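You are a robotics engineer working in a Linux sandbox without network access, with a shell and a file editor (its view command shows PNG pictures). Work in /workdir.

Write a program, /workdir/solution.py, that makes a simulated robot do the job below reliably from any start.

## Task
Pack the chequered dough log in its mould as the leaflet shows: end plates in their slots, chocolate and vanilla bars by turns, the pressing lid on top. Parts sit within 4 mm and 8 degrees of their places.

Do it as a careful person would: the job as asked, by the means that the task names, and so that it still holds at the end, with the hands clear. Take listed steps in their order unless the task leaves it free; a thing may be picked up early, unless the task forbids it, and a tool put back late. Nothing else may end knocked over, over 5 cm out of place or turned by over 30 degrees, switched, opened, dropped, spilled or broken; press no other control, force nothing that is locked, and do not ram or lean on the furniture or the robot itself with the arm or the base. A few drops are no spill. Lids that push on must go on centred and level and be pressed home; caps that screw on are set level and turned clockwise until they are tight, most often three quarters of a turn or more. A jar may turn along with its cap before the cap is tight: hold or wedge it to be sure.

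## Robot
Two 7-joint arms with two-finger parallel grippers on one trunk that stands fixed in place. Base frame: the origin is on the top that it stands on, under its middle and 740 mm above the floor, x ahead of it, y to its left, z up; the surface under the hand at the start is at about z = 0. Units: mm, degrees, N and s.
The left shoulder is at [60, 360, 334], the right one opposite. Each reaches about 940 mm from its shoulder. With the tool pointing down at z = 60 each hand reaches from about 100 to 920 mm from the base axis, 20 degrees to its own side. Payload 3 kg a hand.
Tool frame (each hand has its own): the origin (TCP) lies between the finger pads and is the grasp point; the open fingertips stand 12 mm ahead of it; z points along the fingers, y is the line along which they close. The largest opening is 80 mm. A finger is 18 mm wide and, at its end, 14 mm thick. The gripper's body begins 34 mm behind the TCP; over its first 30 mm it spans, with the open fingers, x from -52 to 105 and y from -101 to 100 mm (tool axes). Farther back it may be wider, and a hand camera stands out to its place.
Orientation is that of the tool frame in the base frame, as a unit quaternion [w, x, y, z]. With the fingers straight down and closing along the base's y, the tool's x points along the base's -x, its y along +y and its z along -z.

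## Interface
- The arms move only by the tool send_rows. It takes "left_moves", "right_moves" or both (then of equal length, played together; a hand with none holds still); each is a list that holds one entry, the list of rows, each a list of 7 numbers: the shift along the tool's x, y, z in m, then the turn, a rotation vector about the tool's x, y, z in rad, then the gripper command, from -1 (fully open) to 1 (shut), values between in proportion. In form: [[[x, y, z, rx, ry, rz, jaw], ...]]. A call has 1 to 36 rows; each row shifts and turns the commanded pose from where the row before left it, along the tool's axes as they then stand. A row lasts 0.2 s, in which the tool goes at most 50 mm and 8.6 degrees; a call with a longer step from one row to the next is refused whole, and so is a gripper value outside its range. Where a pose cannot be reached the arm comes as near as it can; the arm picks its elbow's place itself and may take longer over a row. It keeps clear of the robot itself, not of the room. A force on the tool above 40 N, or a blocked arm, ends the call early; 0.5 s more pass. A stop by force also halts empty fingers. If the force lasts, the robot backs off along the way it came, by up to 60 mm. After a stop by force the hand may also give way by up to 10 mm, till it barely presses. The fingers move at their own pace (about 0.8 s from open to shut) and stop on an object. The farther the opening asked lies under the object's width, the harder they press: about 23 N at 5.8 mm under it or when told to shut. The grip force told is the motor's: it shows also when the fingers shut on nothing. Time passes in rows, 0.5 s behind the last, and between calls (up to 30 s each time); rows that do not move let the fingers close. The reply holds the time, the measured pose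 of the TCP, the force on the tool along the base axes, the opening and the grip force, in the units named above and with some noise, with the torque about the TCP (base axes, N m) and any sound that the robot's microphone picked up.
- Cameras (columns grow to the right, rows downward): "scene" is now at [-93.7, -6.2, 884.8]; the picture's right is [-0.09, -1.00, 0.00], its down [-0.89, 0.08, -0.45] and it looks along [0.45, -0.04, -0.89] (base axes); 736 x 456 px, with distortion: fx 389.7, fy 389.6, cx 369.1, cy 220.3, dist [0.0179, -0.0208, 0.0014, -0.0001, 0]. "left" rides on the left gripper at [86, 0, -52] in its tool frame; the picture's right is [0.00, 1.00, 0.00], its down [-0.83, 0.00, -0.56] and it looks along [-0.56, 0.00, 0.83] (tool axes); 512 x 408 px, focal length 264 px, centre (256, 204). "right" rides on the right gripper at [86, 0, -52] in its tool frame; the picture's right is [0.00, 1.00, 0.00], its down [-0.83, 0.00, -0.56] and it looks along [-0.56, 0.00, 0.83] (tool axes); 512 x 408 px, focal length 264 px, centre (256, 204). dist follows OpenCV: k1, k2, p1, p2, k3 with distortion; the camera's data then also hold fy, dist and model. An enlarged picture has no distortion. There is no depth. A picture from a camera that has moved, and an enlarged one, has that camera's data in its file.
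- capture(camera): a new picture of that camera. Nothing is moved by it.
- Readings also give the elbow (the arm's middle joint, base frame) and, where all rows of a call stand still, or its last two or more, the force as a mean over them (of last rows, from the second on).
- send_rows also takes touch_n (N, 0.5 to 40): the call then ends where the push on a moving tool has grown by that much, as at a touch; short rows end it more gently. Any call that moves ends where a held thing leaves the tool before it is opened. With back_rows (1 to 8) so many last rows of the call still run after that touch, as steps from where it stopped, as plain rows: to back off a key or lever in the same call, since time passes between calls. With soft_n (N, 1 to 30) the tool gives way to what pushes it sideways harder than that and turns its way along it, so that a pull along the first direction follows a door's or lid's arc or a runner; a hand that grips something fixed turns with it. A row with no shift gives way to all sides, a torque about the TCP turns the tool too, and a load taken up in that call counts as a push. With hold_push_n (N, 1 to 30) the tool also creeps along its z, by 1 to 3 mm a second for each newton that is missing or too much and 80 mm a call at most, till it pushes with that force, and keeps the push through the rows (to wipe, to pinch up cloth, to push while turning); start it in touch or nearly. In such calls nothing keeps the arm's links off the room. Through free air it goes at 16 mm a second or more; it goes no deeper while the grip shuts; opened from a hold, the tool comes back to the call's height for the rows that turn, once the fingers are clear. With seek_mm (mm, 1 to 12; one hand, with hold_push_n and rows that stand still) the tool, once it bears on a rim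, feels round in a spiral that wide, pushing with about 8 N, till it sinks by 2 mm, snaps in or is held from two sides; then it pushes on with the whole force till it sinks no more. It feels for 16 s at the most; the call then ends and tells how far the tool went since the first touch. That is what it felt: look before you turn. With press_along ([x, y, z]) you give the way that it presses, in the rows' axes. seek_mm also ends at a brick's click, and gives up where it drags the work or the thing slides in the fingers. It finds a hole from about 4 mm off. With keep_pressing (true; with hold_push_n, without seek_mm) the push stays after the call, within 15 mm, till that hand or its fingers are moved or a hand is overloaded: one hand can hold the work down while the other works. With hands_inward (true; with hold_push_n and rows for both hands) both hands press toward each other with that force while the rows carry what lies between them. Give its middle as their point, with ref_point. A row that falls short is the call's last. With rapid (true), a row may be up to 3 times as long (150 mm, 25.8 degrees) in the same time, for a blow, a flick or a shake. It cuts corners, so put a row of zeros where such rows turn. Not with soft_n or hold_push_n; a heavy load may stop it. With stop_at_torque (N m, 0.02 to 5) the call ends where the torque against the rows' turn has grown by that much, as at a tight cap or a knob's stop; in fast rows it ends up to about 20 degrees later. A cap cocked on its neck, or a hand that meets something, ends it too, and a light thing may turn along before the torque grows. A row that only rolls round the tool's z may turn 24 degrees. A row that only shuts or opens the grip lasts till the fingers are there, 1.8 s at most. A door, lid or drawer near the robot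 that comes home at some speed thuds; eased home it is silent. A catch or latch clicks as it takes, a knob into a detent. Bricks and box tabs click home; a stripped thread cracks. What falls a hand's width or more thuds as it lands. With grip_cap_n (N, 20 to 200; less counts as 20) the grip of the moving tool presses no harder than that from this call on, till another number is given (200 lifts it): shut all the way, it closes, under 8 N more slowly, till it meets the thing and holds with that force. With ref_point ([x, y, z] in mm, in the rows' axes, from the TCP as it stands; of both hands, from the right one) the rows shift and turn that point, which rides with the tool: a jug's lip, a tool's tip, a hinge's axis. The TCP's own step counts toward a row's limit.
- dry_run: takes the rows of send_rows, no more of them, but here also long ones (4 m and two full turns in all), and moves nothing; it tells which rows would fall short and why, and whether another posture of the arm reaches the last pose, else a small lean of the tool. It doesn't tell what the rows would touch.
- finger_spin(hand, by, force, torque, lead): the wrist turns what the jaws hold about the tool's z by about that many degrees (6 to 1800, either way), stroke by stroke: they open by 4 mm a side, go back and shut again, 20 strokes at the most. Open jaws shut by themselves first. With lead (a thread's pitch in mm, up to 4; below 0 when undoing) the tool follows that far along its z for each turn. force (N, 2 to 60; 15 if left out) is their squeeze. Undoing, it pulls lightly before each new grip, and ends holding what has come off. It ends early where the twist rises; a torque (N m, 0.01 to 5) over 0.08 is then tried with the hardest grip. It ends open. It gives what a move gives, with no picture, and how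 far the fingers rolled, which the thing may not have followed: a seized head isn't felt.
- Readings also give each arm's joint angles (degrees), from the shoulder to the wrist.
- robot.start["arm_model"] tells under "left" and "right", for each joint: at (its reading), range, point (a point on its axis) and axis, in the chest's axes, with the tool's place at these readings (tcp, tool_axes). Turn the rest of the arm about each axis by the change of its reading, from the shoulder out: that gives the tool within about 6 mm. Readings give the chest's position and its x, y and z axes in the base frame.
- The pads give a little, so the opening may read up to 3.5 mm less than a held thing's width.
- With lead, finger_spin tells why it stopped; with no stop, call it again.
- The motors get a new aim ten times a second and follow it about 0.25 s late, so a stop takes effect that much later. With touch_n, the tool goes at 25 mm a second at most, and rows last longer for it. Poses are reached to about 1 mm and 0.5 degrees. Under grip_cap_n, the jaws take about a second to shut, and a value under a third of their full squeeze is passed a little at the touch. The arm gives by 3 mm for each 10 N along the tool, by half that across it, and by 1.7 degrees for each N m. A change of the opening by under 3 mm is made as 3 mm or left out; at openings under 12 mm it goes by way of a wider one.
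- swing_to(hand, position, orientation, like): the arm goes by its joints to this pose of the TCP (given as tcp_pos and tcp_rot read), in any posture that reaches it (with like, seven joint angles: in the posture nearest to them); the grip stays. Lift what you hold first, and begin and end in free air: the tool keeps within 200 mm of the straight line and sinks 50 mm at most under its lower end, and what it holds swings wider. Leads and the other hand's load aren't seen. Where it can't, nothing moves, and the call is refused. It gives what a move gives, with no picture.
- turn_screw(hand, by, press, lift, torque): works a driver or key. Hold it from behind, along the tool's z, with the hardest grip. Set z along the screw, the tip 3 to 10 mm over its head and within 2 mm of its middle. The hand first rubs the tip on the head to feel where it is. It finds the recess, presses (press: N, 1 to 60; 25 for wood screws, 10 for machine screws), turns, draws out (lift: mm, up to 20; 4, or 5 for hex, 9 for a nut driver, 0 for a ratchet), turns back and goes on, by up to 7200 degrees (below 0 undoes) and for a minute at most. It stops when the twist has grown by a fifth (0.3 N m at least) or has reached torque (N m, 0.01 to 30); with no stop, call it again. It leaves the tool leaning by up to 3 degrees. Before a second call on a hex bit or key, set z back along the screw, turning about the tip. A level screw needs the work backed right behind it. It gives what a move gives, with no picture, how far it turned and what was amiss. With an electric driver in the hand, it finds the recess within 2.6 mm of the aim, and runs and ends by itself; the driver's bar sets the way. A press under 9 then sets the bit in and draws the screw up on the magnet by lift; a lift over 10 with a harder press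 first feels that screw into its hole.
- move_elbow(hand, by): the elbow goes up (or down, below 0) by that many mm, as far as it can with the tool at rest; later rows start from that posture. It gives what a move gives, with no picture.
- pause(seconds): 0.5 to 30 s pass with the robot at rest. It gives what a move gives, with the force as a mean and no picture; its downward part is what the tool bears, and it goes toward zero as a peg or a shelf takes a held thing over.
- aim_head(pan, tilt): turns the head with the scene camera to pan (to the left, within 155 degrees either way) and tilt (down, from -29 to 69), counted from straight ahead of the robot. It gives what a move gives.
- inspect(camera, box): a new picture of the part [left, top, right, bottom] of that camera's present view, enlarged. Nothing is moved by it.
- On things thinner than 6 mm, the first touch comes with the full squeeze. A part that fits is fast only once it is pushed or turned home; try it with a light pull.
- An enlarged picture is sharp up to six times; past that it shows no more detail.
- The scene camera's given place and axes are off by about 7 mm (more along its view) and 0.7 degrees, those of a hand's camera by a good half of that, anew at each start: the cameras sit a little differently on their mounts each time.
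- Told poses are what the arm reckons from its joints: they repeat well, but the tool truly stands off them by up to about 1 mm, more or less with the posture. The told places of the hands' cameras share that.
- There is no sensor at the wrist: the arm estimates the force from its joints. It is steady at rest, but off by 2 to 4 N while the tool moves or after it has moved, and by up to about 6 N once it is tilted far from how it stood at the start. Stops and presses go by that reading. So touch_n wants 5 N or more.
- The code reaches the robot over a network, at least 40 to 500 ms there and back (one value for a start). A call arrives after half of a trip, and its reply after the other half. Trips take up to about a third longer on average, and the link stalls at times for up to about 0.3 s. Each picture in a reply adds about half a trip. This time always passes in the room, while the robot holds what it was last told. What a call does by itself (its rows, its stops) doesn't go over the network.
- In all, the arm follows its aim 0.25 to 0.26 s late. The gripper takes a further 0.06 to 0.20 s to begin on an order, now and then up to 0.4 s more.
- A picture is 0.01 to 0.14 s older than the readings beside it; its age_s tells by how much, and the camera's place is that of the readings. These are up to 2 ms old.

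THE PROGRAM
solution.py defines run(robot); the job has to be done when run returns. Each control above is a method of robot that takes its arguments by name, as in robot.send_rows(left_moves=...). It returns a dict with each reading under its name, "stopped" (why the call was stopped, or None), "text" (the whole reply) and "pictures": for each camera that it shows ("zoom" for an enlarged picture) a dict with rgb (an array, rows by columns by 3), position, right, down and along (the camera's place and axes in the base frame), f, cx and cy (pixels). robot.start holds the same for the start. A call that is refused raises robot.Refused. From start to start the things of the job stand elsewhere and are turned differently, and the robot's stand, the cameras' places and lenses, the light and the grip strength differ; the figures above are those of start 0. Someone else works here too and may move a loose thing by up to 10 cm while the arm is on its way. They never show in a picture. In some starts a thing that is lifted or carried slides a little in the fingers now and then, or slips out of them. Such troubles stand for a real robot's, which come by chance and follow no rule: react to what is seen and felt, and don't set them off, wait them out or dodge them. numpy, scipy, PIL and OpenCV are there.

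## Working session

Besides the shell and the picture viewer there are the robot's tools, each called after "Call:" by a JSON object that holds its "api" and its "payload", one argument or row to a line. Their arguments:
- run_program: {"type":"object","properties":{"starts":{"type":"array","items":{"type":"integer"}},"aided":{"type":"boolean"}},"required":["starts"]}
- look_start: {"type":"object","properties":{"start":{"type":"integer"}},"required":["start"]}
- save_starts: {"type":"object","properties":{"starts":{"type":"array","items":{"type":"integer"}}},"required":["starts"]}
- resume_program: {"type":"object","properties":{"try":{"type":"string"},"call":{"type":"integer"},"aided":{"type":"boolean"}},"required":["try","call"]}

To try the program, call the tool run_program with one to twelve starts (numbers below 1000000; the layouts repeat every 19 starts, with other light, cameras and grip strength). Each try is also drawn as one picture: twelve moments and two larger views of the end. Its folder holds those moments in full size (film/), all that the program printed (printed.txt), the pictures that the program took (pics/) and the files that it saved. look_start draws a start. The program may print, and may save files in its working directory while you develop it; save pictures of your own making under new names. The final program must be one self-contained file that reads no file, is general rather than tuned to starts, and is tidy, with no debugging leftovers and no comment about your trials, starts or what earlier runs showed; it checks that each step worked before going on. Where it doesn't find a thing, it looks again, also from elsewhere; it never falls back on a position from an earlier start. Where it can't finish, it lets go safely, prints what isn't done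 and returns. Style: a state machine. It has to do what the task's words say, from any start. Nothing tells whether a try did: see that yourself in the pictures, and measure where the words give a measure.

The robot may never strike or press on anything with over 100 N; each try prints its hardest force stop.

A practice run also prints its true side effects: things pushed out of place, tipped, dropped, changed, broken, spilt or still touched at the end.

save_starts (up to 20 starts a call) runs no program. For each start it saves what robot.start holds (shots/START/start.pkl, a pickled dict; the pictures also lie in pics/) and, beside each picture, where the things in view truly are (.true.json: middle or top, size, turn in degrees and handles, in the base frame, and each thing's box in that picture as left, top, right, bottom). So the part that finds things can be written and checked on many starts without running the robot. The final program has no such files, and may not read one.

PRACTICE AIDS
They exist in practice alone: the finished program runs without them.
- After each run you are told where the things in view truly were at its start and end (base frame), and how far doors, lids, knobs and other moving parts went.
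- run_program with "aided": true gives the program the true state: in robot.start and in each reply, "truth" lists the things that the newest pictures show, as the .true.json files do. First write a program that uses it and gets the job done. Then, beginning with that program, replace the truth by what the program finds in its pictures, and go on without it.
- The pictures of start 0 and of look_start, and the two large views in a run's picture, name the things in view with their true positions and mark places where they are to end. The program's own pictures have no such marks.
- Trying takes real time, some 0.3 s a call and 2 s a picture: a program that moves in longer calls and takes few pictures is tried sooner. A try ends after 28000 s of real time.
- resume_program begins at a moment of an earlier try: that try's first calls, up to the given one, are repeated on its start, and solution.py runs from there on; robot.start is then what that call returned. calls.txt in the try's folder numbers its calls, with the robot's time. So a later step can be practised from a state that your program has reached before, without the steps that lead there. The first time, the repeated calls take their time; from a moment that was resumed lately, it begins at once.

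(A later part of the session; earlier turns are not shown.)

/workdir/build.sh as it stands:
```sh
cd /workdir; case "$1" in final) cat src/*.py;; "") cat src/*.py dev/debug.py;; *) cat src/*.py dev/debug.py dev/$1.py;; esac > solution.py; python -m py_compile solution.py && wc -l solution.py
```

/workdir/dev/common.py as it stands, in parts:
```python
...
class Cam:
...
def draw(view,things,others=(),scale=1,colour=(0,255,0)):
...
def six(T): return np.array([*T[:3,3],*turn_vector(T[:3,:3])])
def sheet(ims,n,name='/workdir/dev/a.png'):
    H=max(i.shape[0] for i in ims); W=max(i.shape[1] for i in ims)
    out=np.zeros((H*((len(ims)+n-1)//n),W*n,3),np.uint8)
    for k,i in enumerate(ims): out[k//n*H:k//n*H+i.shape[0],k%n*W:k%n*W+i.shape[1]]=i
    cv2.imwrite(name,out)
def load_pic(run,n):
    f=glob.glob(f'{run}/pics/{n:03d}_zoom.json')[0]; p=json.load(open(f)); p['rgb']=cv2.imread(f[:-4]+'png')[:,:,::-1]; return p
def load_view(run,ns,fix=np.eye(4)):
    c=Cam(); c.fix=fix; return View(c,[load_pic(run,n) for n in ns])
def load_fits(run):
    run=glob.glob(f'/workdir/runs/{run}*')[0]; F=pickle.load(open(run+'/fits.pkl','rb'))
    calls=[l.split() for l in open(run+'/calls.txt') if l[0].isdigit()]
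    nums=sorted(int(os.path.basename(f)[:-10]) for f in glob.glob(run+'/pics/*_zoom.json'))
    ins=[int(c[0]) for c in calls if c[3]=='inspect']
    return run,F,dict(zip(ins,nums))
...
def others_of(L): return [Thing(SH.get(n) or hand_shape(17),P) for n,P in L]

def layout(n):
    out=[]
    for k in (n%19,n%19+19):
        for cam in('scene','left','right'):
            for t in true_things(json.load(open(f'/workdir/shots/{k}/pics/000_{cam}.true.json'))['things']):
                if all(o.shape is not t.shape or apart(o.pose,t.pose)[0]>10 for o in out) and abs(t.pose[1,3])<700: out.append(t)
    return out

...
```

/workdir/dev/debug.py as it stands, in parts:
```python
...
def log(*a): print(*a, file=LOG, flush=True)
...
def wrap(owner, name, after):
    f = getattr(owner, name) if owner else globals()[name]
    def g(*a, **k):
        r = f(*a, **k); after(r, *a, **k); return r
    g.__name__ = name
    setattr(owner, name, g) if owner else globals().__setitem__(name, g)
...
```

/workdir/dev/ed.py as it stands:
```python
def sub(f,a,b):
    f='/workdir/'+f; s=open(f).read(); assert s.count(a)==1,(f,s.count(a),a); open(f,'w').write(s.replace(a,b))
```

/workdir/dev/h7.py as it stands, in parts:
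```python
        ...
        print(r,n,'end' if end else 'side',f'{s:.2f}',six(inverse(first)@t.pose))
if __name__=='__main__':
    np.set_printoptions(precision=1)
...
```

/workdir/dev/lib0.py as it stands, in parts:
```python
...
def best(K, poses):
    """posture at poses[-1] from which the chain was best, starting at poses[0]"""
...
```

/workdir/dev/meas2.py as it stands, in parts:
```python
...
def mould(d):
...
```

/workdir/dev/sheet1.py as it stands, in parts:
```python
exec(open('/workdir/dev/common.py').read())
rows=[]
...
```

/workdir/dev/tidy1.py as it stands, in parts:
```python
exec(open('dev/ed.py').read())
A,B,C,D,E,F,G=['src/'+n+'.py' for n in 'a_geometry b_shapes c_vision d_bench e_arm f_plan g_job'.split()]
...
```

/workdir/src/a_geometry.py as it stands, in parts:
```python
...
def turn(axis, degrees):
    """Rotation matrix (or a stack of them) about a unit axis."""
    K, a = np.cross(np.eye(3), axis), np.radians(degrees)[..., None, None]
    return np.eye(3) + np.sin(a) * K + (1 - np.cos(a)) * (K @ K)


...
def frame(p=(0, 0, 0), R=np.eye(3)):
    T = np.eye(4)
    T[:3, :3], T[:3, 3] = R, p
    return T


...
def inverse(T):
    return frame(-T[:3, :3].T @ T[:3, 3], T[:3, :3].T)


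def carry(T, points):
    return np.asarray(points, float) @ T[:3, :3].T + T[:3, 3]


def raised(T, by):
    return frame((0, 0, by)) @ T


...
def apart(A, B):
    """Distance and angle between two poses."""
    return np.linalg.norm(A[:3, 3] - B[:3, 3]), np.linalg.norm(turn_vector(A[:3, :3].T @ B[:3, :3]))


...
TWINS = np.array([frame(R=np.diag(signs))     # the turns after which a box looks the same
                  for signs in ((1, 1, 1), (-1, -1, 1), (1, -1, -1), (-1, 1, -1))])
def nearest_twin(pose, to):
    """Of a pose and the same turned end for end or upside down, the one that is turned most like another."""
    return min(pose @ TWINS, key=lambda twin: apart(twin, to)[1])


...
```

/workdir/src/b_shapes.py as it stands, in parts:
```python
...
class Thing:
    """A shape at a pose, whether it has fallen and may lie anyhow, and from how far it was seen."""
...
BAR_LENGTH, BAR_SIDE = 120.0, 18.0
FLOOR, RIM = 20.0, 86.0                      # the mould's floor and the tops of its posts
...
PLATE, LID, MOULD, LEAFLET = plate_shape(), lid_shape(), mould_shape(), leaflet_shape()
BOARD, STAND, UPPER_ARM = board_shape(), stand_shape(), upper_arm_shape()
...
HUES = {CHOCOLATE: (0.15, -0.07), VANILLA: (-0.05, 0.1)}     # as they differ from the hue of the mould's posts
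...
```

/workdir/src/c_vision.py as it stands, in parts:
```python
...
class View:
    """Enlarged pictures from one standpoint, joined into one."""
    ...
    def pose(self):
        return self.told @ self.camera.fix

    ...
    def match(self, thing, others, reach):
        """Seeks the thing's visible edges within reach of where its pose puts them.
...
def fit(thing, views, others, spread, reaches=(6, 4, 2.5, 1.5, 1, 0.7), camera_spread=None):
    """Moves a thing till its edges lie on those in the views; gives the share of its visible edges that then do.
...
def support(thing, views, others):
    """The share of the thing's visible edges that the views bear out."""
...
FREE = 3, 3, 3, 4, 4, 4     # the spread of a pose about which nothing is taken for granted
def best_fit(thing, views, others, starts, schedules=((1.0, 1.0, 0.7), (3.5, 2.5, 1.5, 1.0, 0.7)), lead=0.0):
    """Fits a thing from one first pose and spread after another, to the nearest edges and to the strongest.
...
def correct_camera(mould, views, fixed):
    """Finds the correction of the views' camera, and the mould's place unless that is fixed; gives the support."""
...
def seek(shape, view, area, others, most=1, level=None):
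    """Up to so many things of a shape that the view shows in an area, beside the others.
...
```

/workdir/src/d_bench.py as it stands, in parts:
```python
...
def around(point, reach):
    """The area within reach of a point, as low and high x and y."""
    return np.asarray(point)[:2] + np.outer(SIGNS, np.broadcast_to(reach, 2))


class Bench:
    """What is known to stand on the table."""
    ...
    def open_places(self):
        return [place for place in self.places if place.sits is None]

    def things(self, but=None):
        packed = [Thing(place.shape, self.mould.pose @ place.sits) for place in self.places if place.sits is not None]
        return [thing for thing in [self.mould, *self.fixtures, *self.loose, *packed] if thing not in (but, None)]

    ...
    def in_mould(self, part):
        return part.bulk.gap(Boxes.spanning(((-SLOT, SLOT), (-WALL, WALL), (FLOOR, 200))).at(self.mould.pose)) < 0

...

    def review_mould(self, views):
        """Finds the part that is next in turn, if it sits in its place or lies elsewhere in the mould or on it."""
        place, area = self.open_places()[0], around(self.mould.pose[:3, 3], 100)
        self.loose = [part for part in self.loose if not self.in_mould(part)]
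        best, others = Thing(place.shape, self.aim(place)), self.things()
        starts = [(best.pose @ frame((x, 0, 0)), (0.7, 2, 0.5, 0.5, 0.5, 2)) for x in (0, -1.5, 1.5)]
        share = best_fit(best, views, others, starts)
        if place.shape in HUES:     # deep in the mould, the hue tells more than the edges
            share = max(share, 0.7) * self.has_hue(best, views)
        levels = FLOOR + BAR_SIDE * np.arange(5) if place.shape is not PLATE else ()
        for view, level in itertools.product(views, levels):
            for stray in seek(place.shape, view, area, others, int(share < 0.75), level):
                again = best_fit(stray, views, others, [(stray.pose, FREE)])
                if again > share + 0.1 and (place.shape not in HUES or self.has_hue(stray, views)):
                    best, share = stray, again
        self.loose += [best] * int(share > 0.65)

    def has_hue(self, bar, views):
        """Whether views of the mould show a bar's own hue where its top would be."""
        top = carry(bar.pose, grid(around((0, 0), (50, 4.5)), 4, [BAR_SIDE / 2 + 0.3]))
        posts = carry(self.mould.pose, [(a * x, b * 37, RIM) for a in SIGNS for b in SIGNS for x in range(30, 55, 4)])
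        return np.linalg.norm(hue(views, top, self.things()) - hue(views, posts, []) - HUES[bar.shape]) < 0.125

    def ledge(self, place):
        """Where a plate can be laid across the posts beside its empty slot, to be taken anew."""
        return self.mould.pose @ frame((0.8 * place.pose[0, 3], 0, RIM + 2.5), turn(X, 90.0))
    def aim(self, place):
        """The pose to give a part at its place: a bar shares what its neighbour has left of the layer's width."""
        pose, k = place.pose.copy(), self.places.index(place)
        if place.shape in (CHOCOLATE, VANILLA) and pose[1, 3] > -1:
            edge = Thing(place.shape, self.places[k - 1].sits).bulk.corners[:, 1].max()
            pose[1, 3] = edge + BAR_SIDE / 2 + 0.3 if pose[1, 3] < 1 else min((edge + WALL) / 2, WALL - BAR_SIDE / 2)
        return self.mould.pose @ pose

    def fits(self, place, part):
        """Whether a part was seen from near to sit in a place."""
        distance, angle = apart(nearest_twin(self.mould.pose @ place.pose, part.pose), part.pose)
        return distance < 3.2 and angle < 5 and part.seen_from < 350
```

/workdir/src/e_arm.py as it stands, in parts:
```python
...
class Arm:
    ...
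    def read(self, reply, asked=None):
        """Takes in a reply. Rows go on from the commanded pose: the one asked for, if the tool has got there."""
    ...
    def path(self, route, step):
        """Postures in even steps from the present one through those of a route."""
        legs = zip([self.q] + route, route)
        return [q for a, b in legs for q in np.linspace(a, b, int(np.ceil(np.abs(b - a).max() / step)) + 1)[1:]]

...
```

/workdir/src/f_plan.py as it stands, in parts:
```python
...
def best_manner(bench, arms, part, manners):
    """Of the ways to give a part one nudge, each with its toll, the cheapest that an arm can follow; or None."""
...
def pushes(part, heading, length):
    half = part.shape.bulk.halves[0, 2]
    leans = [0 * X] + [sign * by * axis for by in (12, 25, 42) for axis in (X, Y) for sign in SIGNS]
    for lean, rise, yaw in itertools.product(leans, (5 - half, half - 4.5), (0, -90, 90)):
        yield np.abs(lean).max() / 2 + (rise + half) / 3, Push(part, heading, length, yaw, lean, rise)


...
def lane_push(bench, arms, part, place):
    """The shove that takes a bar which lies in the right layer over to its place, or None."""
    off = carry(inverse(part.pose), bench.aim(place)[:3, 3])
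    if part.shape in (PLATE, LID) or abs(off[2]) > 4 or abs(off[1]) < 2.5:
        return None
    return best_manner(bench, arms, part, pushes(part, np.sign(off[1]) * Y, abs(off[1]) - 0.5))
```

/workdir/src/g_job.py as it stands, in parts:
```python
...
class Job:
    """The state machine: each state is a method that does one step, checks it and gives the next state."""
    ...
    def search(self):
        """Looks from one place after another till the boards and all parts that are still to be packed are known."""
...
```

View /workdir/dev/a.png

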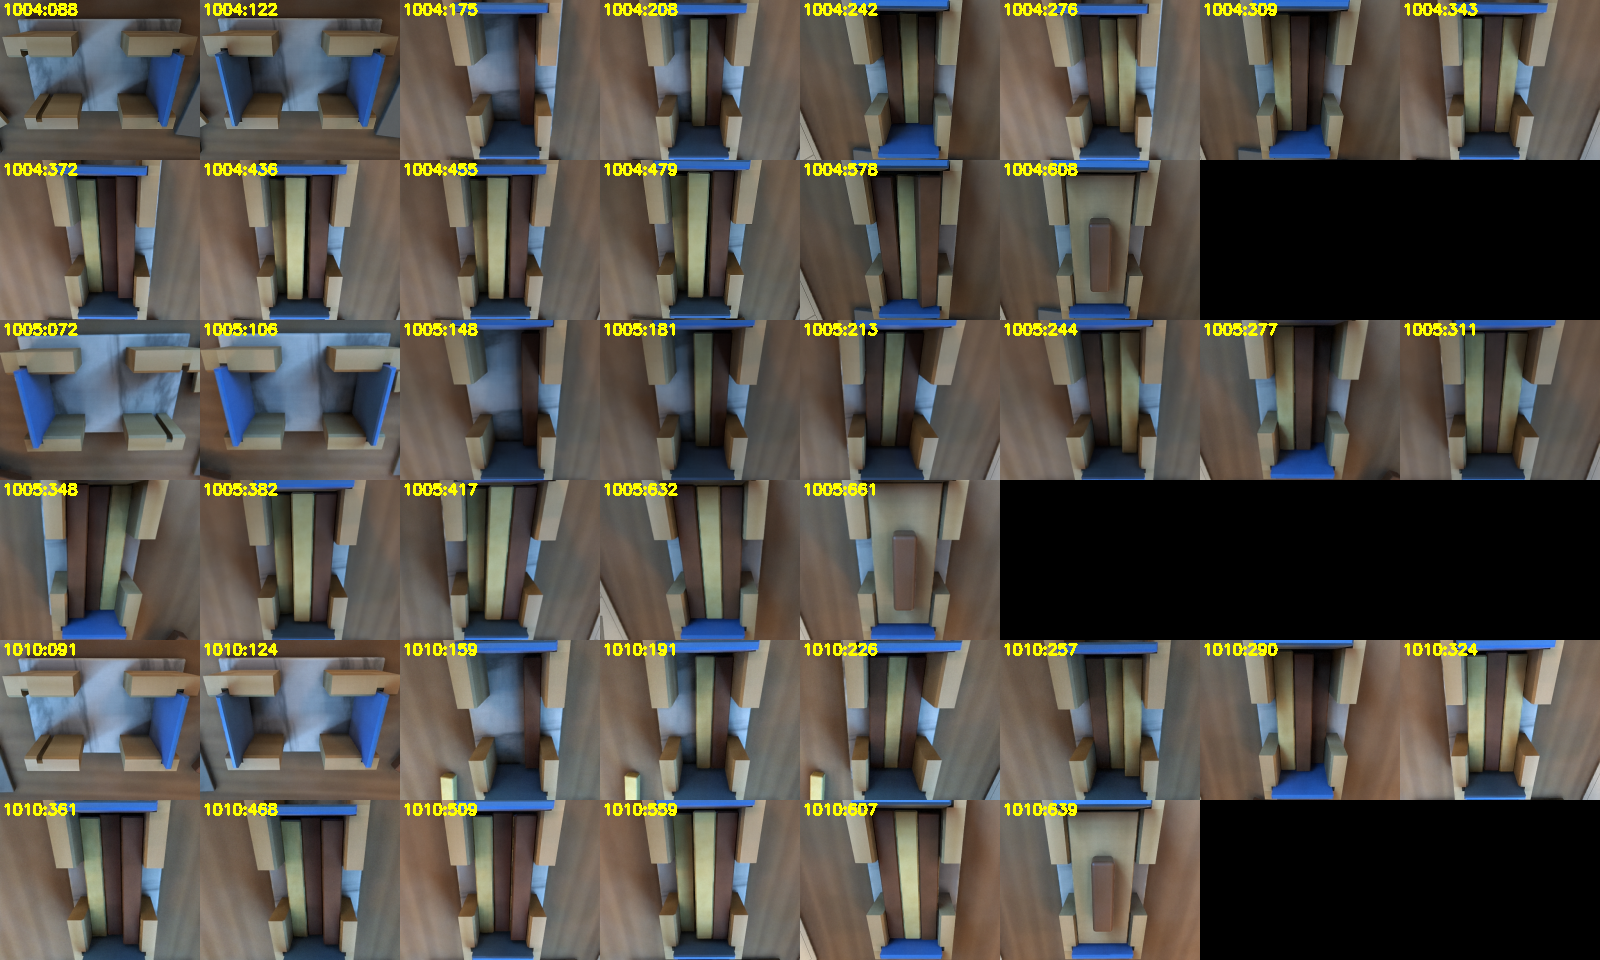

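```bash
cd /workdir; python - <<'EOF'
exec(open('/workdir/dev/common.py').read())
fs=sorted(glob.glob('runs/042_start1004/pics/*_zoom.png'))
ns=[int(os.path.basename(f)[:3]) for f in fs]
print([n for n in ns if 425<n<615])
pick=[]
for n in (436,455,479,578):
    k=ns.index(n); pick+=fs[k:k+2]
sheet([cv2.putText(cv2.resize(cv2.imread(f),(400,320)),os.path.basename(f)[:3],(2,14),0,.5,(0,255,255),2) for f in pick],4)
EOF
```

```text
[427, 436, 438, 443, 452, 455, 457, 464, 474, 479, 481, 511, 520, 525, 526, 527, 528, 534, 537, 547, 555, 558, 565, 568, 578, 580, 585, 588, 595, 599, 608, 610]
```

View /workdir/dev/a.png

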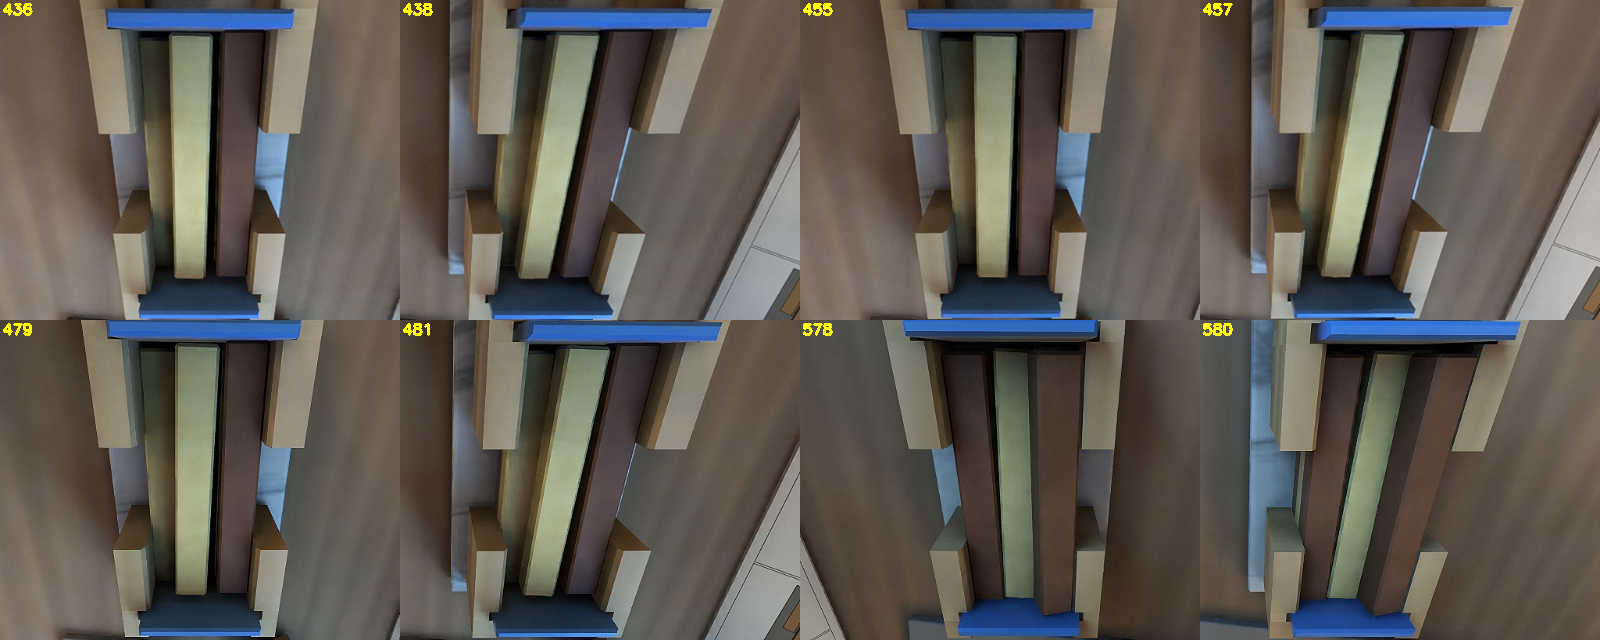

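```bash
cd /workdir; cat > dev/g1.py <<'EOF'
import re,glob,numpy as np
np.set_printoptions(precision=1,suppress=True,linewidth=200)
R=[]
for f in sorted(glob.glob('runs/03[4-9]_*/log.txt')+glob.glob('runs/04[01]_*/log.txt')):
    L=open(f).read().split('\n'); place=None; m=None
    for i,l in enumerate(L):
        if re.match(r'[a-z]',l): st=l.split()[0]; place=l.split(' ',4)[-1] if l.count(' ')>3 else None; first=True
        x=re.search(r'fit mould \S+ at \[(.*?)\].*err \[(.*?)\]',l)
        if x and st=='check': m=np.array(x[1].split(),float)-np.array(x[2].split(),float)
        x=re.search(r'best_fit (\w+) bar (\S+) at \[(.*?)\].*err \[(.*?)\] (\S+) tilt (\S+)/(\S+)',l)
        if x and st=='check' and first:
            first=False; p=np.array(x[3].split(),float); e=np.array(x[4].split(),float); k=int(place.split()[1]); lay=int(place.split()[-1])
            R.append((f[5:17],i,k,lay,float(x[2]),*(p-m),*e,float(x[7])))
A=np.array([r[2:] for r in R]); print(len(A))
for k in (1,2,3):
    a=A[(A[:,0]==k)&(np.abs(A[:,6:9]).max(1)<3)]; lane=-(a[:,3]-a[:,6]); print(k,len(a),'true lane pct',np.percentile(lane,[0,2,10,50,90,98,100]),'seen',np.percentile(-a[:,3],[0,2,10,50,90,98,100]),'err',np.percentile(a[:,6],[0,2,10,50,90,98,100]),'share',np.percentile(a[:,2],[0,2,10,50,90]).round(2)*100)
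for r in R:
    if max(map(abs,r[8:11]))>2.5 or r[11]>2: print(r[:5],np.array(r[5:]))
EOF
python dev/g1.py
```

```text
290
1 97 true lane pct [-19. -19. -19. -19. -18. -18. -17.] seen [-20.5 -20.2 -19.4 -18.5 -17.1 -16.2 -15.8] err [-2.2 -1.8 -1.2 -0.3  1.   1.2  1.5] share [83. 85. 87. 92. 96.]
2 94 true lane pct [-1. -1. -1. -0.  1.  2.  3.] seen [-1.9 -1.7 -0.9  0.2  1.6  2.5  3. ] err [-2.6 -1.9 -1.4 -0.2  1.   1.8  1.9] share [74. 77. 86. 94. 99.]
3 93 true lane pct [17. 17. 18. 19. 19. 19. 19.] seen [16.  16.7 17.5 18.7 19.8 20.2 20.4] err [-2.1 -2.  -1.2 -0.1  0.8  1.3  2. ] share [72. 76. 81. 91. 96.]
('038_start101', 342, 2, 2, 0.74) [ 1.6  1.5 47.1  3.6 -0.5  0.1  0. ]
('038_start103', 167, 1, 1, 0.95) [19.4 -1.7 26.2  0.4 -0.7 -2.8  0. ]
('038_start104', 516, 3, 3, 0.93) [-18.5  -2.3  65.7   0.5  -0.3   0.7  90. ]
('038_start106', 527, 3, 3, 0.94) [-19.5   2.5  63.8  -0.5   1.5  -1.2  90. ]
('038_start107', 208, 2, 1, 0.99) [ 0.1 -2.6 29.2  0.1 -2.6  0.2  0. ]
('038_start110', 242, 2, 1, 0.99) [-1.8 -2.6 29.4 -0.8 -2.6  0.4  0. ]
('038_start110', 403, 3, 2, 0.84) [-19.4  -2.3  47.6  -0.4  -3.3   0.6   0. ]
('038_start110', 530, 2, 3, 1.0) [-0.6 -1.6 65.2 -0.6 -0.6  0.2 90. ]
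('038_start113', 368, 2, 2, 0.64) [-0.6  2.9 46.6 17.4  3.9 17.6  0. ]
('038_start113', 644, 3, 3, 0.88) [-19.6   1.1  64.7  -0.6   1.1  -0.3  90. ]
('038_start98/', 247, 2, 1, 0.89) [ 0.5  1.6 29.7  0.5  2.6  0.7  0. ]
('038_start98/', 287, 3, 1, 0.88) [-17.5   2.9  29.9   0.5   3.9   0.9   0. ]
('038_start98/', 553, 3, 3, 0.9) [-18.9   1.5  64.9   0.1   0.5  -0.1  90. ]
('040_start116', 573, 2, 3, 0.98) [-1.  -1.1 65.9 -1.  -0.1  0.9 90. ]
('040_start117', 684, 3, 3, 0.92) [-19.8   2.   64.4  -0.8   1.   -0.6  90. ]
('040_start118', 349, 1, 2, 0.94) [16.2  2.6 47.9 -0.8  2.6  0.9  0. ]
('040_start119', 200, 2, 1, 0.99) [-1.6 -1.  28.6 -2.6 -1.  -0.4  0. ]
('040_start121', 463, 1, 3, 0.87) [19.4 -3.  65.   0.4 -1.  -0.  90. ]
('041_start124', 473, 2, 3, 0.84) [-1.  -2.6 65.3  0.  -1.6  0.3 90. ]
('041_start125', 311, 3, 1, 0.92) [-17.4  -2.7  29.6   0.6  -2.7   0.6   0. ]
('041_start125', 595, 3, 3, 0.93) [-17.8  -1.6  64.9   0.2  -1.6  -0.1  90. ]
('041_start127', 593, 2, 3, 0.97) [ 0.3 -2.1 64.5  1.3 -2.1 -0.5 90. ]
('041_start129', 512, 2, 3, 0.86) [-1.4 -3.1 64.8 -1.4 -2.1 -0.2 90. ]
('041_start132', 211, 2, 1, 0.87) [ 0.1  2.3 29.5  1.1  4.3  0.5  0. ]
('041_start132', 426, 1, 3, 0.51) [17.6  0.3 65.1 17.6  0.3 18.1  0. ]
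('041_start132', 619, 3, 3, 0.9) [-19.1   2.3  65.2  -0.1   0.3   0.2  90. ]
('041_start138', 453, 1, 3, 0.92) [17.6  0.9 65.3 -1.4  0.9  0.3 90. ]
```

```bash
cd /workdir; cp solution.py dev/solution_042_final.py; sh build.sh
```

```text
1919 solution.py
```

Call:
{"api": "run_program", "payload": {
  "starts": [1004,1005,1010],
  "aided": true
}}

```text
start 1004: the program ran to its end; ended at 904 s after 515 calls; force stops 0; side effects: none; picture: runs/043_start1004/film.png
truly, at the start (base frame, mm): chocolate dough bar middle [247.0, 354.0, 19.0], turned 98.0 degrees; vanilla dough bar middle [309.0, -181.0, 19.0], turned -6.0 degrees; chocolate dough bar middle [310.0, 258.0, 19.0], turned -98.0 degrees; vanilla dough bar middle [303.0, -234.0, 19.0], turned -6.0 degrees; chocolate dough bar middle [367.0, 256.0, 19.0], turned -89.0 degrees; vanilla dough bar middle [297.0, -287.0, 19.0], turned -6.0 degrees; chocolate dough bar middle [419.0, 260.0, 19.0], turned -105.0 degrees; vanilla dough bar middle [216.0, -363.0, 17.0], turned 49.0 degrees; chocolate dough bar middle [472.0, 244.0, 19.0], turned -104.0 degrees; end plate middle [403.0, -327.0, 51.0], turned -96.0 degrees; end plate middle [463.0, -334.0, 51.0], turned -96.0 degrees; pressing lid middle [448.0, -204.0, 28.0], turned 117.0 degrees; leaflet middle [632.0, 33.0, 133.0], turned -89.0 degrees; dough bar board middle [359.0, 251.0, 5.0], turned -98.0 degrees; mould parts board middle [370.0, -268.0, 12.0], turned -96.0 degrees; log mould middle [370.0, 0.0, 43.0], turned -90.0 degrees
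truly, at the end (base frame, mm): chocolate dough bar middle [351.0, 1.0, 65.0], turned 90.0 degrees; vanilla dough bar middle [351.0, -1.0, 47.0], turned 90.0 degrees; chocolate dough bar middle [351.0, 1.0, 29.0], turned -90.0 degrees; vanilla dough bar middle [370.0, -2.0, 29.0], turned 90.0 degrees; vanilla dough bar middle [388.0, -1.0, 47.0], turned 90.0 degrees; chocolate dough bar middle [389.0, -1.0, 29.0], turned -90.0 degrees; chocolate dough bar middle [389.0, 0.0, 65.0], turned -90.0 degrees; end plate middle [370.0, -65.0, 61.0], turned 0.0 degrees; end plate middle [370.0, 65.0, 61.0], turned 180.0 degrees; pressing lid middle [370.0, -1.0, 92.0], turned 90.0 degrees
setback in approach: the left arm finds no way
setback in approach: the right arm finds no way
the log is packed

start 1005: the program ran to its end; ended at 633 s after 406 calls; force stops 0; side effects: none; picture: runs/043_start1005/film.png
truly, at the start (base frame, mm): chocolate dough bar middle [243.0, 230.0, 19.0], turned -109.0 degrees; vanilla dough bar middle [290.0, -130.0, 19.0], turned 0.0 degrees; chocolate dough bar middle [287.0, 370.0, 19.0], turned -110.0 degrees; vanilla dough bar middle [249.0, -172.0, 19.0], turned -8.0 degrees; chocolate dough bar middle [368.0, 327.0, 19.0], turned -93.0 degrees; vanilla dough bar middle [232.0, -246.0, 19.0], turned 165.0 degrees; chocolate dough bar middle [430.0, 265.0, 19.0], turned 61.0 degrees; vanilla dough bar middle [315.0, -315.0, 19.0], turned 18.0 degrees; chocolate dough bar middle [499.0, 400.0, 19.0], turned 38.0 degrees; end plate middle [400.0, -265.0, 51.0], turned -90.0 degrees; end plate middle [460.0, -265.0, 51.0], turned -90.0 degrees; pressing lid middle [398.0, -116.0, 28.0], turned -85.0 degrees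; leaflet middle [632.0, 17.0, 133.0], turned -87.0 degrees; mould parts board middle [360.0, -210.0, 12.0], turned -90.0 degrees; log mould middle [370.0, 50.0, 43.0], turned -90.0 degrees; dough bar board middle [368.0, 327.0, 5.0], turned -93.0 degrees
truly, at the end (base frame, mm): chocolate dough bar middle [352.0, 49.0, 65.0], turned -90.0 degrees; vanilla dough bar middle [351.0, 50.0, 47.0], turned -90.0 degrees; chocolate dough bar middle [351.0, 49.0, 29.0], turned 90.0 degrees; chocolate dough bar middle [389.0, 49.0, 29.0], turned -90.0 degrees; end plate middle [370.0, -14.0, 61.0], turned 0.0 degrees; end plate middle [369.0, 115.0, 61.0], turned 0.0 degrees; pressing lid middle [370.0, 50.0, 92.0], turned -90.0 degrees
the log is packed

start 1010: the program ran to its end; ended at 1035 s after 537 calls; force stops 0; side effects: none; picture: runs/043_start1010/film.png
truly, at the start (base frame, mm): chocolate dough bar middle [204.0, 248.0, 9.0], turned -106.0 degrees; vanilla dough bar middle [255.0, -296.0, 18.0], turned 81.0 degrees; chocolate dough bar middle [297.0, 142.0, 19.0], turned -97.0 degrees; vanilla dough bar middle [306.0, -386.0, 19.0], turned 1.0 degrees; chocolate dough bar middle [346.0, 136.0, 19.0], turned -97.0 degrees; vanilla dough bar middle [307.0, -440.0, 19.0], turned 1.0 degrees; chocolate dough bar middle [396.0, 130.0, 19.0], turned -97.0 degrees; vanilla dough bar middle [308.0, -493.0, 19.0], turned 1.0 degrees; chocolate dough bar middle [402.0, 22.0, 19.0], turned -28.0 degrees; end plate middle [418.0, -465.0, 51.0], turned -89.0 degrees; end plate middle [478.0, -464.0, 51.0], turned -89.0 degrees; pressing lid middle [443.0, -354.0, 28.0], turned 1.0 degrees; leaflet middle [635.0, -212.0, 133.0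], turned -92.0 degrees; mould parts board middle [376.0, -411.0, 12.0], turned -89.0 degrees; log mould middle [370.0, -150.0, 43.0], turned -90.0 degrees; dough bar board middle [346.0, 136.0, 5.0], turned -97.0 degrees
truly, at the end (base frame, mm): chocolate dough bar middle [351.0, -149.0, 65.0], turned -90.0 degrees; chocolate dough bar middle [351.0, -150.0, 29.0], turned -90.0 degrees; vanilla dough bar middle [352.0, -151.0, 47.0], turned 90.0 degrees; vanilla dough bar middle [370.0, -150.0, 65.0], turned 91.0 degrees; chocolate dough bar middle [389.0, -151.0, 65.0], turned 90.0 degrees; end plate middle [370.0, -215.0, 61.0], turned 0.0 degrees; end plate middle [370.0, -86.0, 61.0], turned 0.0 degrees; pressing lid middle [370.0, -150.0, 92.0], turned 90.0 degrees
the log is packed
```

```bash
cd /workdir; export OMP_NUM_THREADS=1 OPENBLAS_NUM_THREADS=1; cat runs/042_start1004/pics/578_zoom.json | cut -c1-600; echo; ls runs/042_start1004/pics | head -30 | tr '\n' ' '; cat > dev/g2.py <<'EOF'
exec(open('/workdir/dev/common.py').read())
run='runs/042_start1004'
ns=sorted(int(os.path.basename(f)[:-10]) for f in glob.glob(run+'/pics/*_zoom.json'))
fixes=[]
m=[t for t in layout(1004) if t.shape is MOULD][0]; m.pose=m.pose@TWINS[1]
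for k in (4,7):
    cam=Cam(); V=[View(cam,[load_pic(run,n)]) for n in ns[k:k+3]]; print(ns[k:k+3],correct_camera(m,V,False),six(cam.fix),six(m.pose)); fixes.append(cam.fix)
def views(n):
    k=ns.index(n); best=None
    for fix in fixes:
        V=[load_view(run,[j],fix) for j in ns[k:k+2]]
        for v in V: v.camera.corrected=True
        t=Thing(MOULD,m.pose); s=fit(t,V,[],(3,3,.7,.01,.01,1),(3,2,1.2,.8))
        if best is None or s>best[0]: best=s,V,t
    return best
def bench_at(done,mould):
    b=Bench(); b.mould=mould
    for p in b.places[:done]: p.sits=p.pose
    return b
if __name__=='__main__':
  ims=[]
  for n,done in ((372,8),(436,9),(455,9),(479,9),(578,10)):
    s,V,t=views(n); b=bench_at(done,t)
    if done==10: b.places[9].sits=frame((0,2.5,0))@b.places[9].pose
    b.review_mould(V); print(n,round(s,2),[(six(inverse(t.pose)@p.pose),round(support(p,V,b.things(p)),2)) for p in b.loose])
    if n==578:
        for v in V: ims.append(draw(v,b.loose,b.things(b.loose[0])))
        pl=b.places[done]; o=b.things(b.loose[0])
        for dz in (0,3,6,9,12,15,18):
          for roll in (0,-12,12):
            p=Thing(pl.shape,t.pose@frame((0,0,dz))@pl.pose@frame(R=turn(X,roll))); s=best_fit(p,V,o,[(p.pose,(2,2,2,4,2,2))]); print(dz,roll,round(s,2),six(inverse(t.pose)@p.pose),b.has_hue(p,V))
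  sheet(ims,2)
EOF
python dev/g2.py
```

```text
{"position": [351.0, -55.9, 252.5], "right": [-1.0, 0.0016, 0.0002], "down": [0.0014, 0.8262, 0.5635], "along": [0.0008, 0.5635, -0.8262], "f": 472.8, "cx": 325.7, "cy": 365.8, "age_s": 0.046}

000_left.json 000_left.png 000_right.json 000_right.png 000_scene.json 000_scene.png 007_scene.json 007_scene.png 008_zoom.json 008_zoom.png 009_zoom.json 009_zoom.png 010_zoom.json 010_zoom.png 011_zoom.json 011_zoom.png 017_zoom.json 017_zoom.png 020_zoom.json 020_zoom.png 022_zoom.json 022_zoom.png 030_zoom.json 030_zoom.png 032_zoom.json 032_zoom.png 035_zoom.json 035_zoom.png 040_scene.json 040_scene.png [17, 20, 22] 0.9188078108941419 [-0.99 -0.1  -3.45 -0.16  0.2   0.22] [369.93  -0.01  -0.    -0.    -0.    89.64]
[30, 32, 35] 0.9153967419863374 [ 0.95  1.9  -5.33  0.56 -0.2   0.01] [369.92  -0.8   -0.    -0.    -0.    89.82]
372 0.71 [(array([  2.06, -18.63,  65.47,  -0.02,   0.44,   0.26]), np.float64(0.92))]
436 0.73 [(array([ 1.2 , -0.73, 65.34,  0.01,  0.31,  0.1 ]), np.float64(0.6))]
455 0.72 [(array([ 1.52,  3.23, 65.54, -0.02,  0.45, -1.79]), np.float64(0.95))]
479 0.74 [(array([ 1.43,  0.23, 65.43,  0.03,  0.31, -0.76]), np.float64(0.72))]
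578 0.67 [(array([ 1.56, 21.33, 64.85, -0.03, -0.03, -0.26]), np.float64(0.67))]
0 0 0.44 [-1.46 20.82 65.16 -0.44 -0.01  0.3 ] True
0 -12 0.43 [ -1.26  19.59  66.69 -11.03  -0.91  -0.63] True
0 12 0.27 [-1.4  20.43 65.12 11.82 -0.36 -0.14] True
3 0 0.41 [-1.27 20.51 69.08 -0.38 -0.9  -0.43] True
3 -12 0.43 [ -1.25  19.44  69.23 -10.84  -0.83  -0.42] True
3 12 0.33 [-1.34 20.6  68.23  8.79 -0.63  0.21] True
6 0 0.55 [-1.26 20.31 70.31 -0.74 -0.57 -0.16] True
6 -12 0.4 [ -1.27  19.33  71.78 -10.53  -0.53  -0.14] True
6 12 0.46 [-2.69 21.58 76.13 10.28  0.61 -0.25] True
9 0 0.7 [-1.31 20.33 77.    1.13  0.14  0.06] True
9 -12 0.99 [  1.7   18.23  80.19 -15.11   0.73  -0.15] True
9 12 0.6 [-1.14 18.78 81.85 14.76  0.7  -0.3 ] True
12 0 0.98 [  1.75  18.34  79.92 -13.03   0.63  -0.22] True
12 -12 0.99 [  1.7   18.2   80.26 -15.28   0.78  -0.13] True
12 12 0.58 [-1.11 18.86 81.72 14.4   0.18 -0.49] True
15 0 0.97 [  1.73  18.31  80.   -13.36   0.68  -0.2 ] True
15 -12 0.99 [  1.7   18.18  80.35 -15.59   0.84  -0.09] True
15 12 0.59 [-1.18 18.76 82.02 14.95  0.7  -0.3 ] True
18 0 0.72 [ -0.91  18.2   81.25 -13.22  -1.32  -0.57] True
18 -12 0.74 [ -0.94  17.88  81.77 -17.76  -0.87  -0.53] True
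18 12 0.59 [-1.17 18.75 82.16 15.27  0.61 -0.31] True
```

```bash
cd /workdir; export OMP_NUM_THREADS=1 OPENBLAS_NUM_THREADS=1; cat > dev/g3.py <<'EOF'
exec(open('/workdir/dev/common.py').read())
import re
def cases(pattern):
  for f in sorted(sum((glob.glob(f'runs/{p}_*/log.txt') for p in pattern),[])):
    run,F,ix=load_fits(f.split('/')[1]); ins=sorted(ix); st=None
    for l in open(f):
        if re.match(r'[a-z]',l): st=l.split()[0]; place=l.strip().split(' ',4)[-1]; first=True
        x=re.search(r'v(\d+) fit mould \S+ at \[(.*?)\].*err \[(.*?)\]',l)
        if x and st=='check': em=np.array(x[3].split(),float)
        x=re.search(r'v(\d+) best_fit (.*?) (\d\S+) at \[(.*?)\].*err \[(.*?)\] (\S+) tilt (\S+)/(\S+)',l)
        if x and st=='check' and first:
            first=False; n=int(x[1]); rec=[r for r in F if r[0]==n and r[1]=='best_fit'][0]
            true=np.array(x[4].split(),float)-np.array(x[5].split(),float)+em*(1,1,0)
            V=[load_view(run,[ix[j]],rec[5]) for j in ins[ins.index(n):][:2]]
            for v in V: v.camera.corrected=True
            O=others_of(rec[6]); b=Bench(); b.mould=O[0]; k=[p.name for p in b.places].index(place)
            for p,o in zip(b.places[:k],O[len(O)-k:]): p.sits=inverse(O[0].pose)@o.pose
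            b.fixtures=[o for o in O if o.shape in (LEAFLET,BOARD,STAND)]
            yield f[5:18].strip('/l'),n,b,V,true
if __name__=='__main__':
    for k,(r,n,b,V,true) in enumerate(cases(['038','040','041','043'])):
        if k%2!=int(sys.argv[1]): continue
        pl=b.open_places()[0]; inv=inverse(b.mould.pose); tr=carry(inv,true)-pl.pose[:3,3]
        if np.linalg.norm(tr)>12: continue
        t0=time.time(); b.review_mould(V); p=b.loose[0] if b.loose else None
        print(r,n,pl.name.replace(' ','_'),*tr.round(1),*((carry(inv,p.pose[:3,3])-pl.pose[:3,3]).round(1) if p else (99,99,99)),round(support(p,V,b.things(p)),2) if p else 0,int(bool(p and b.fits(pl,p))),round(time.time()-t0,1),flush=True)
EOF
cat > dev/g4.py <<'EOF'
import sys,numpy as np
np.set_printoptions(precision=2,suppress=True,linewidth=200)
L=[l.split() for f in sys.argv[1:] for l in open(f)]
for kind in ('bar','end','pre'):
    K=[l for l in L if l[2].startswith(kind)]; A=np.array([l[3:] for l in K],float); e=A[:,3:6]-A[:,:3]
    print(kind,len(K),'rms',np.sqrt((e.clip(-5,5)**2).mean(0)),'share pct',np.percentile(A[:,6],[0,2,10,50]),'nofit',int((A[:,7]==0).sum()),'time',A[:,8].mean().round(1),A[:,8].max())
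    for l,a,d in zip(K,A,e):
        if abs(d[1 if kind=='bar' else 0])>1.7 or a[7]==0 or a[6]<.72: print('  ',*l)
EOF
(python dev/g3.py 0 > dev/o1.out & python dev/g3.py 1 > dev/o2.out; wait); python dev/g4.py dev/o1.out dev/o2.out; cat dev/o1.out dev/o2.out > dev/g3_old.out
```

```text
bar 316 rms [0.79 0.42 0.63] share pct [0.68 0.76 0.85 0.92] nofit 0 time 0.5 14.6
   038_start101 259 bar_2_of_layer_2 2.0 2.0 -0.2 1.7 -1.5 -0.1 0.74 1 13.9
   043_start1010 455 bar_2_of_layer_3 0.0 3.0 -0.4 -0.9 0.5 0.4 0.68 1 14.1
end 70 rms [0.32 0.49 0.47] share pct [0.83 0.88 0.94 0.98] nofit 0 time 0.1 0.3
pre 33 rms [0.36 0.35 0.73] share pct [0.67 0.72 0.79 0.88] nofit 0 time 2.6 63.8
   040_start114 482 pressing_lid -0.0 -1.0 -0.2 0.2 -1.6 -0.7 0.67 1 63.8
```

```bash
cd /workdir; export OMP_NUM_THREADS=1 OPENBLAS_NUM_THREADS=1; python - <<'EOF'
exec(open('dev/ed.py').read())
s=open('src/d_bench.py').read()
a=s.index('    def review_mould'); b=s.index('    def has_hue')
s=s[:a]+'''    def review_mould(self, views):
        """Finds the part that is next in turn, if it sits in its place or lies elsewhere in the mould or on it."""
        place = self.open_places()[0]
        self.loose = [part for part in self.loose if not self.in_mould(part)]
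        best, others = Thing(place.shape, self.aim(place)), self.things()
        shifts = itertools.product((0, -1.5, 1.5), (0, 3, -3) if place.shape in HUES else (0,), (0,))
        share = best_fit(best, views, others, [(best.pose @ frame(by), (0.7, 2, 0.5, 0.5, 0.5, 2)) for by in shifts])
        if place.shape in HUES:     # deep in the mould, the hue tells more than the edges
            share = max(share, 0.7) * self.has_hue(best, views)
        for stray in self.misplaced(place, views, others) if place.shape is not PLATE else ():
            if share > 0.8:
                break
            again = best_fit(stray, views, others, [(stray.pose, FREE)])
            if again > share + 0.1 and (place.shape not in HUES or self.has_hue(stray, views)):
                best, share = stray, again
        self.loose += [best] * int(share > 0.65)

    def misplaced(self, place, views, others):
        """How a part may lie that has missed its place: caught on an edge over it, or anywhere in or on the mould."""
        for height, roll in itertools.product((6, 13), (-12, 12)):
            yield Thing(place.shape, raised(self.aim(place), height) @ frame(R=turn(X, roll)))
        for view, level in itertools.product(views, FLOOR + BAR_SIDE * np.arange(5)):
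            yield from seek(place.shape, view, around(self.mould.pose[:3, 3], 100), others, level=level)

'''+s[b:]
open('src/d_bench.py','w').write(s)
EOF
(python dev/g3.py 0 > dev/o1.out & python dev/g3.py 1 > dev/o2.out; wait); python dev/g4.py dev/o1.out dev/o2.out; python dev/g2.py | sed -n 3,7p
```

```text
bar 316 rms [0.83 0.39 0.63] share pct [0.72 0.81 0.86 0.93] nofit 3 time 1.1 20.4
   041_start138 184 bar_3_of_layer_1 1.1 0.3 1.9 -1.0 -1.3 2.2 0.89 0 0.9
   040_start116 199 bar_3_of_layer_1 -0.2 0.3 0.3 2.3 -1.3 2.2 0.87 0 1.3
   040_start120 279 bar_2_of_layer_2 1.0 3.0 0.0 1.1 3.1 0.1 0.97 0 0.8
end 70 rms [0.32 0.49 0.47] share pct [0.83 0.88 0.94 0.98] nofit 0 time 0.1 0.3
pre 33 rms [0.36 0.35 0.73] share pct [0.67 0.72 0.79 0.88] nofit 0 time 9.4 99.2
   040_start114 482 pressing_lid -0.0 -1.0 -0.2 0.2 -1.6 -0.7 0.67 1 64.1
372 0.71 [(array([  2.06, -18.63,  65.47,  -0.02,   0.44,   0.26]), np.float64(0.92))]
436 0.73 [(array([ 1.11,  4.48, 65.22,  0.02,  0.27, -1.06]), np.float64(1.0))]
455 0.72 [(array([-0.19,  3.11, 64.51,  0.04, -0.51, -1.78]), np.float64(0.99))]
479 0.74 [(array([-0.39,  3.36, 64.42, -0.04, -0.62, -1.62]), np.float64(1.0))]
578 0.67 [(array([  1.71,  18.18,  80.33, -15.53,   0.84,  -0.1 ]), np.float64(1.0))]
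```

```bash
cd /workdir; cat dev/o1.out dev/o2.out | python -c "
import sys,numpy as np
np.set_printoptions(precision=1,suppress=True,linewidth=200)
L=[l.split() for l in sys.stdin]
for k in '123':
    A=np.array([l[3:] for l in L if l[2].startswith('bar_'+k)],float)
    print(k,len(A),'seen y top',np.sort(A[:,4])[-12:],'low',np.sort(A[:,4])[:3],'|x| top',np.sort(abs(A[:,3]))[-5:],'dist top',np.sort(np.linalg.norm(A[:,3:6],axis=1))[-5:])
"; cat dev/drop.py | head -40
```

```text
1 107 seen y top [0.5 0.5 0.6 0.6 0.6 0.9 0.9 0.9 0.9 1.1 1.1 2.2] low [-0.5 -0.5 -0.5] |x| top [2.2 2.2 2.2 2.4 2.5] dist top [2.3 2.3 2.4 2.5 2.5]
2 105 seen y top [1.2 1.3 1.3 1.3 1.4 1.5 1.8 1.8 2.3 2.4 2.5 3.1] low [-1.1 -0.9 -0.8] |x| top [1.9 2.  2.  2.1 2.2] dist top [2.4 2.5 2.6 2.9 3.3]
3 104 seen y top [0.5 0.5 0.5 0.6 0.6 0.7 0.7 0.8 0.9 0.9 0.9 1. ] low [-1.3 -1.3 -1.3] |x| top [2.3 2.4 2.5 2.5 2.5] dist top [2.5 2.6 2.6 2.7 3.4]
# practice harness: lets go of parts on purpose, to practise finding and picking them up again
DROP_SHAPES, STOP_AFTER = (PLATE,), 2
_bring, _choose, HS = Job.bring, Job.choose, {'n': 0, 'rng': None}
def bring(self):
    plan = self.plan; arm = plan.arm
    HS['rng'] = HS['rng'] or np.random.default_rng(int(self.robot.start['pictures']['scene']['rgb'].sum()) % 100000)
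    if plan.part.shape in DROP_SHAPES and HS['n'] < 2 and not plan.part.tumbled:
        HS['n'] += 1; u = HS['rng'].random()
        self.trail += plan.way_over(arm.commanded)
        way = glide(self.trail[1:], 12)
        k = int(u * (len(way) - 3))
        if way[k][2, 3] < arm.pose[2, 3] - 5: arm.move(way[k])
        else: arm.move(*way[max(i for i in range(k + 1) if apart(way[i], arm.pose)[0] < 13 or i == 0):k + 1][::2], way[k])
        arm.opening = plan.hold.loose; arm.try_move(way[k + 1], way[k + 2], step=15); arm.set_jaws(0.0)
        log('   HARNESS let go at', arm.pose[:3, 3], f'u={u:.2f}')
        raise Setback('let go on purpose')
    return _bring(self)
def choose(self):
    if len(self.bench.places) - len(self.bench.open_places()) >= STOP_AFTER: return self.finish
    return _choose(self)
Job.bring, Job.choose = bring, choose
```

```bash
cd /workdir; export OMP_NUM_THREADS=1 OPENBLAS_NUM_THREADS=1; python - <<'EOF'
exec(open('dev/ed.py').read())
D,F='src/d_bench.py','src/f_plan.py'
sub(D,"""            if again > share + 0.1 and (place.shape not in HUES or self.has_hue(stray, views)):
                best, share = stray, again""","""            elsewhere = share < 0.65 or apart(stray.pose, best.pose)[0] > 5
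            if elsewhere and again > share + 0.1 and (place.shape not in HUES or self.has_hue(stray, views)):
                best, share = stray, again""")
sub(D,'''        """Whether a part was seen from near to sit in a place."""
        distance, angle = apart(nearest_twin(self.mould.pose @ place.pose, part.pose), part.pose)
        return distance < 3.2 and angle < 5 and part.seen_from < 350''','''        """Whether a part was seen from near to sit in a place, and a bar to leave room for the rest of its layer."""
        distance, angle = apart(nearest_twin(self.mould.pose @ place.pose, part.pose), part.pose)
        crowds = place.shape in HUES and (inverse(self.mould.pose) @ part.pose - place.pose)[1, 3] > 2.5
        return distance < 3.2 and angle < 5 and part.seen_from < 350 and not crowds''')
sub(F,"""    off = carry(inverse(part.pose), bench.aim(place)[:3, 3])
    if part.shape in (PLATE, LID) or abs(off[2]) > 4 or abs(off[1]) < 2.5:
        return None
    return best_manner(bench, arms, part, pushes(part, np.sign(off[1]) * Y, abs(off[1]) - 0.5))""",
"""    off = (inverse(part.pose) @ bench.mould.pose @ place.pose)[:3, 3]
    if part.shape in (PLATE, LID) or abs(off[2]) > 4 or abs(off[1]) < 2:
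        return None
    slimmer = 1.5     # the fingertips are so much slimmer than their bulk
    return best_manner(bench, arms, part, pushes(part, np.sign(off[1]) * Y, abs(off[1]) + slimmer))""")
EOF
cat > dev/lane.py <<'EOF'
# practice harness: sets side and middle bars down off their lanes on purpose, to practise the shove
_lower, HS = Job.lower, {'done': set(), 'rng': np.random.default_rng(int(time.time()))}
def lower(self):
    p = self.place
    if p.shape in HUES and p.pose[1, 3] < 1 and p not in HS['done']:
        HS['done'].add(p); by = HS['rng'].uniform(3, 7)
        self.plan.seat = frame(by * self.bench.mould.pose[:3, 1]) @ self.plan.seat
        log('   HARNESS off by', round(by, 1))
    return _lower(self)
Job.lower = lower
wrap(Bench, 'review_mould', lambda r, b, v: log('   SEEN', b.open_places()[0].name, [six(inverse(b.open_places()[0].pose) @ inverse(b.mould.pose) @ nearest_twin(p.pose, b.mould.pose @ b.open_places()[0].pose)) for p in b.loose if b.in_mould(p)]))
EOF
sh build.sh lane
```

```text
1940 solution.py
```

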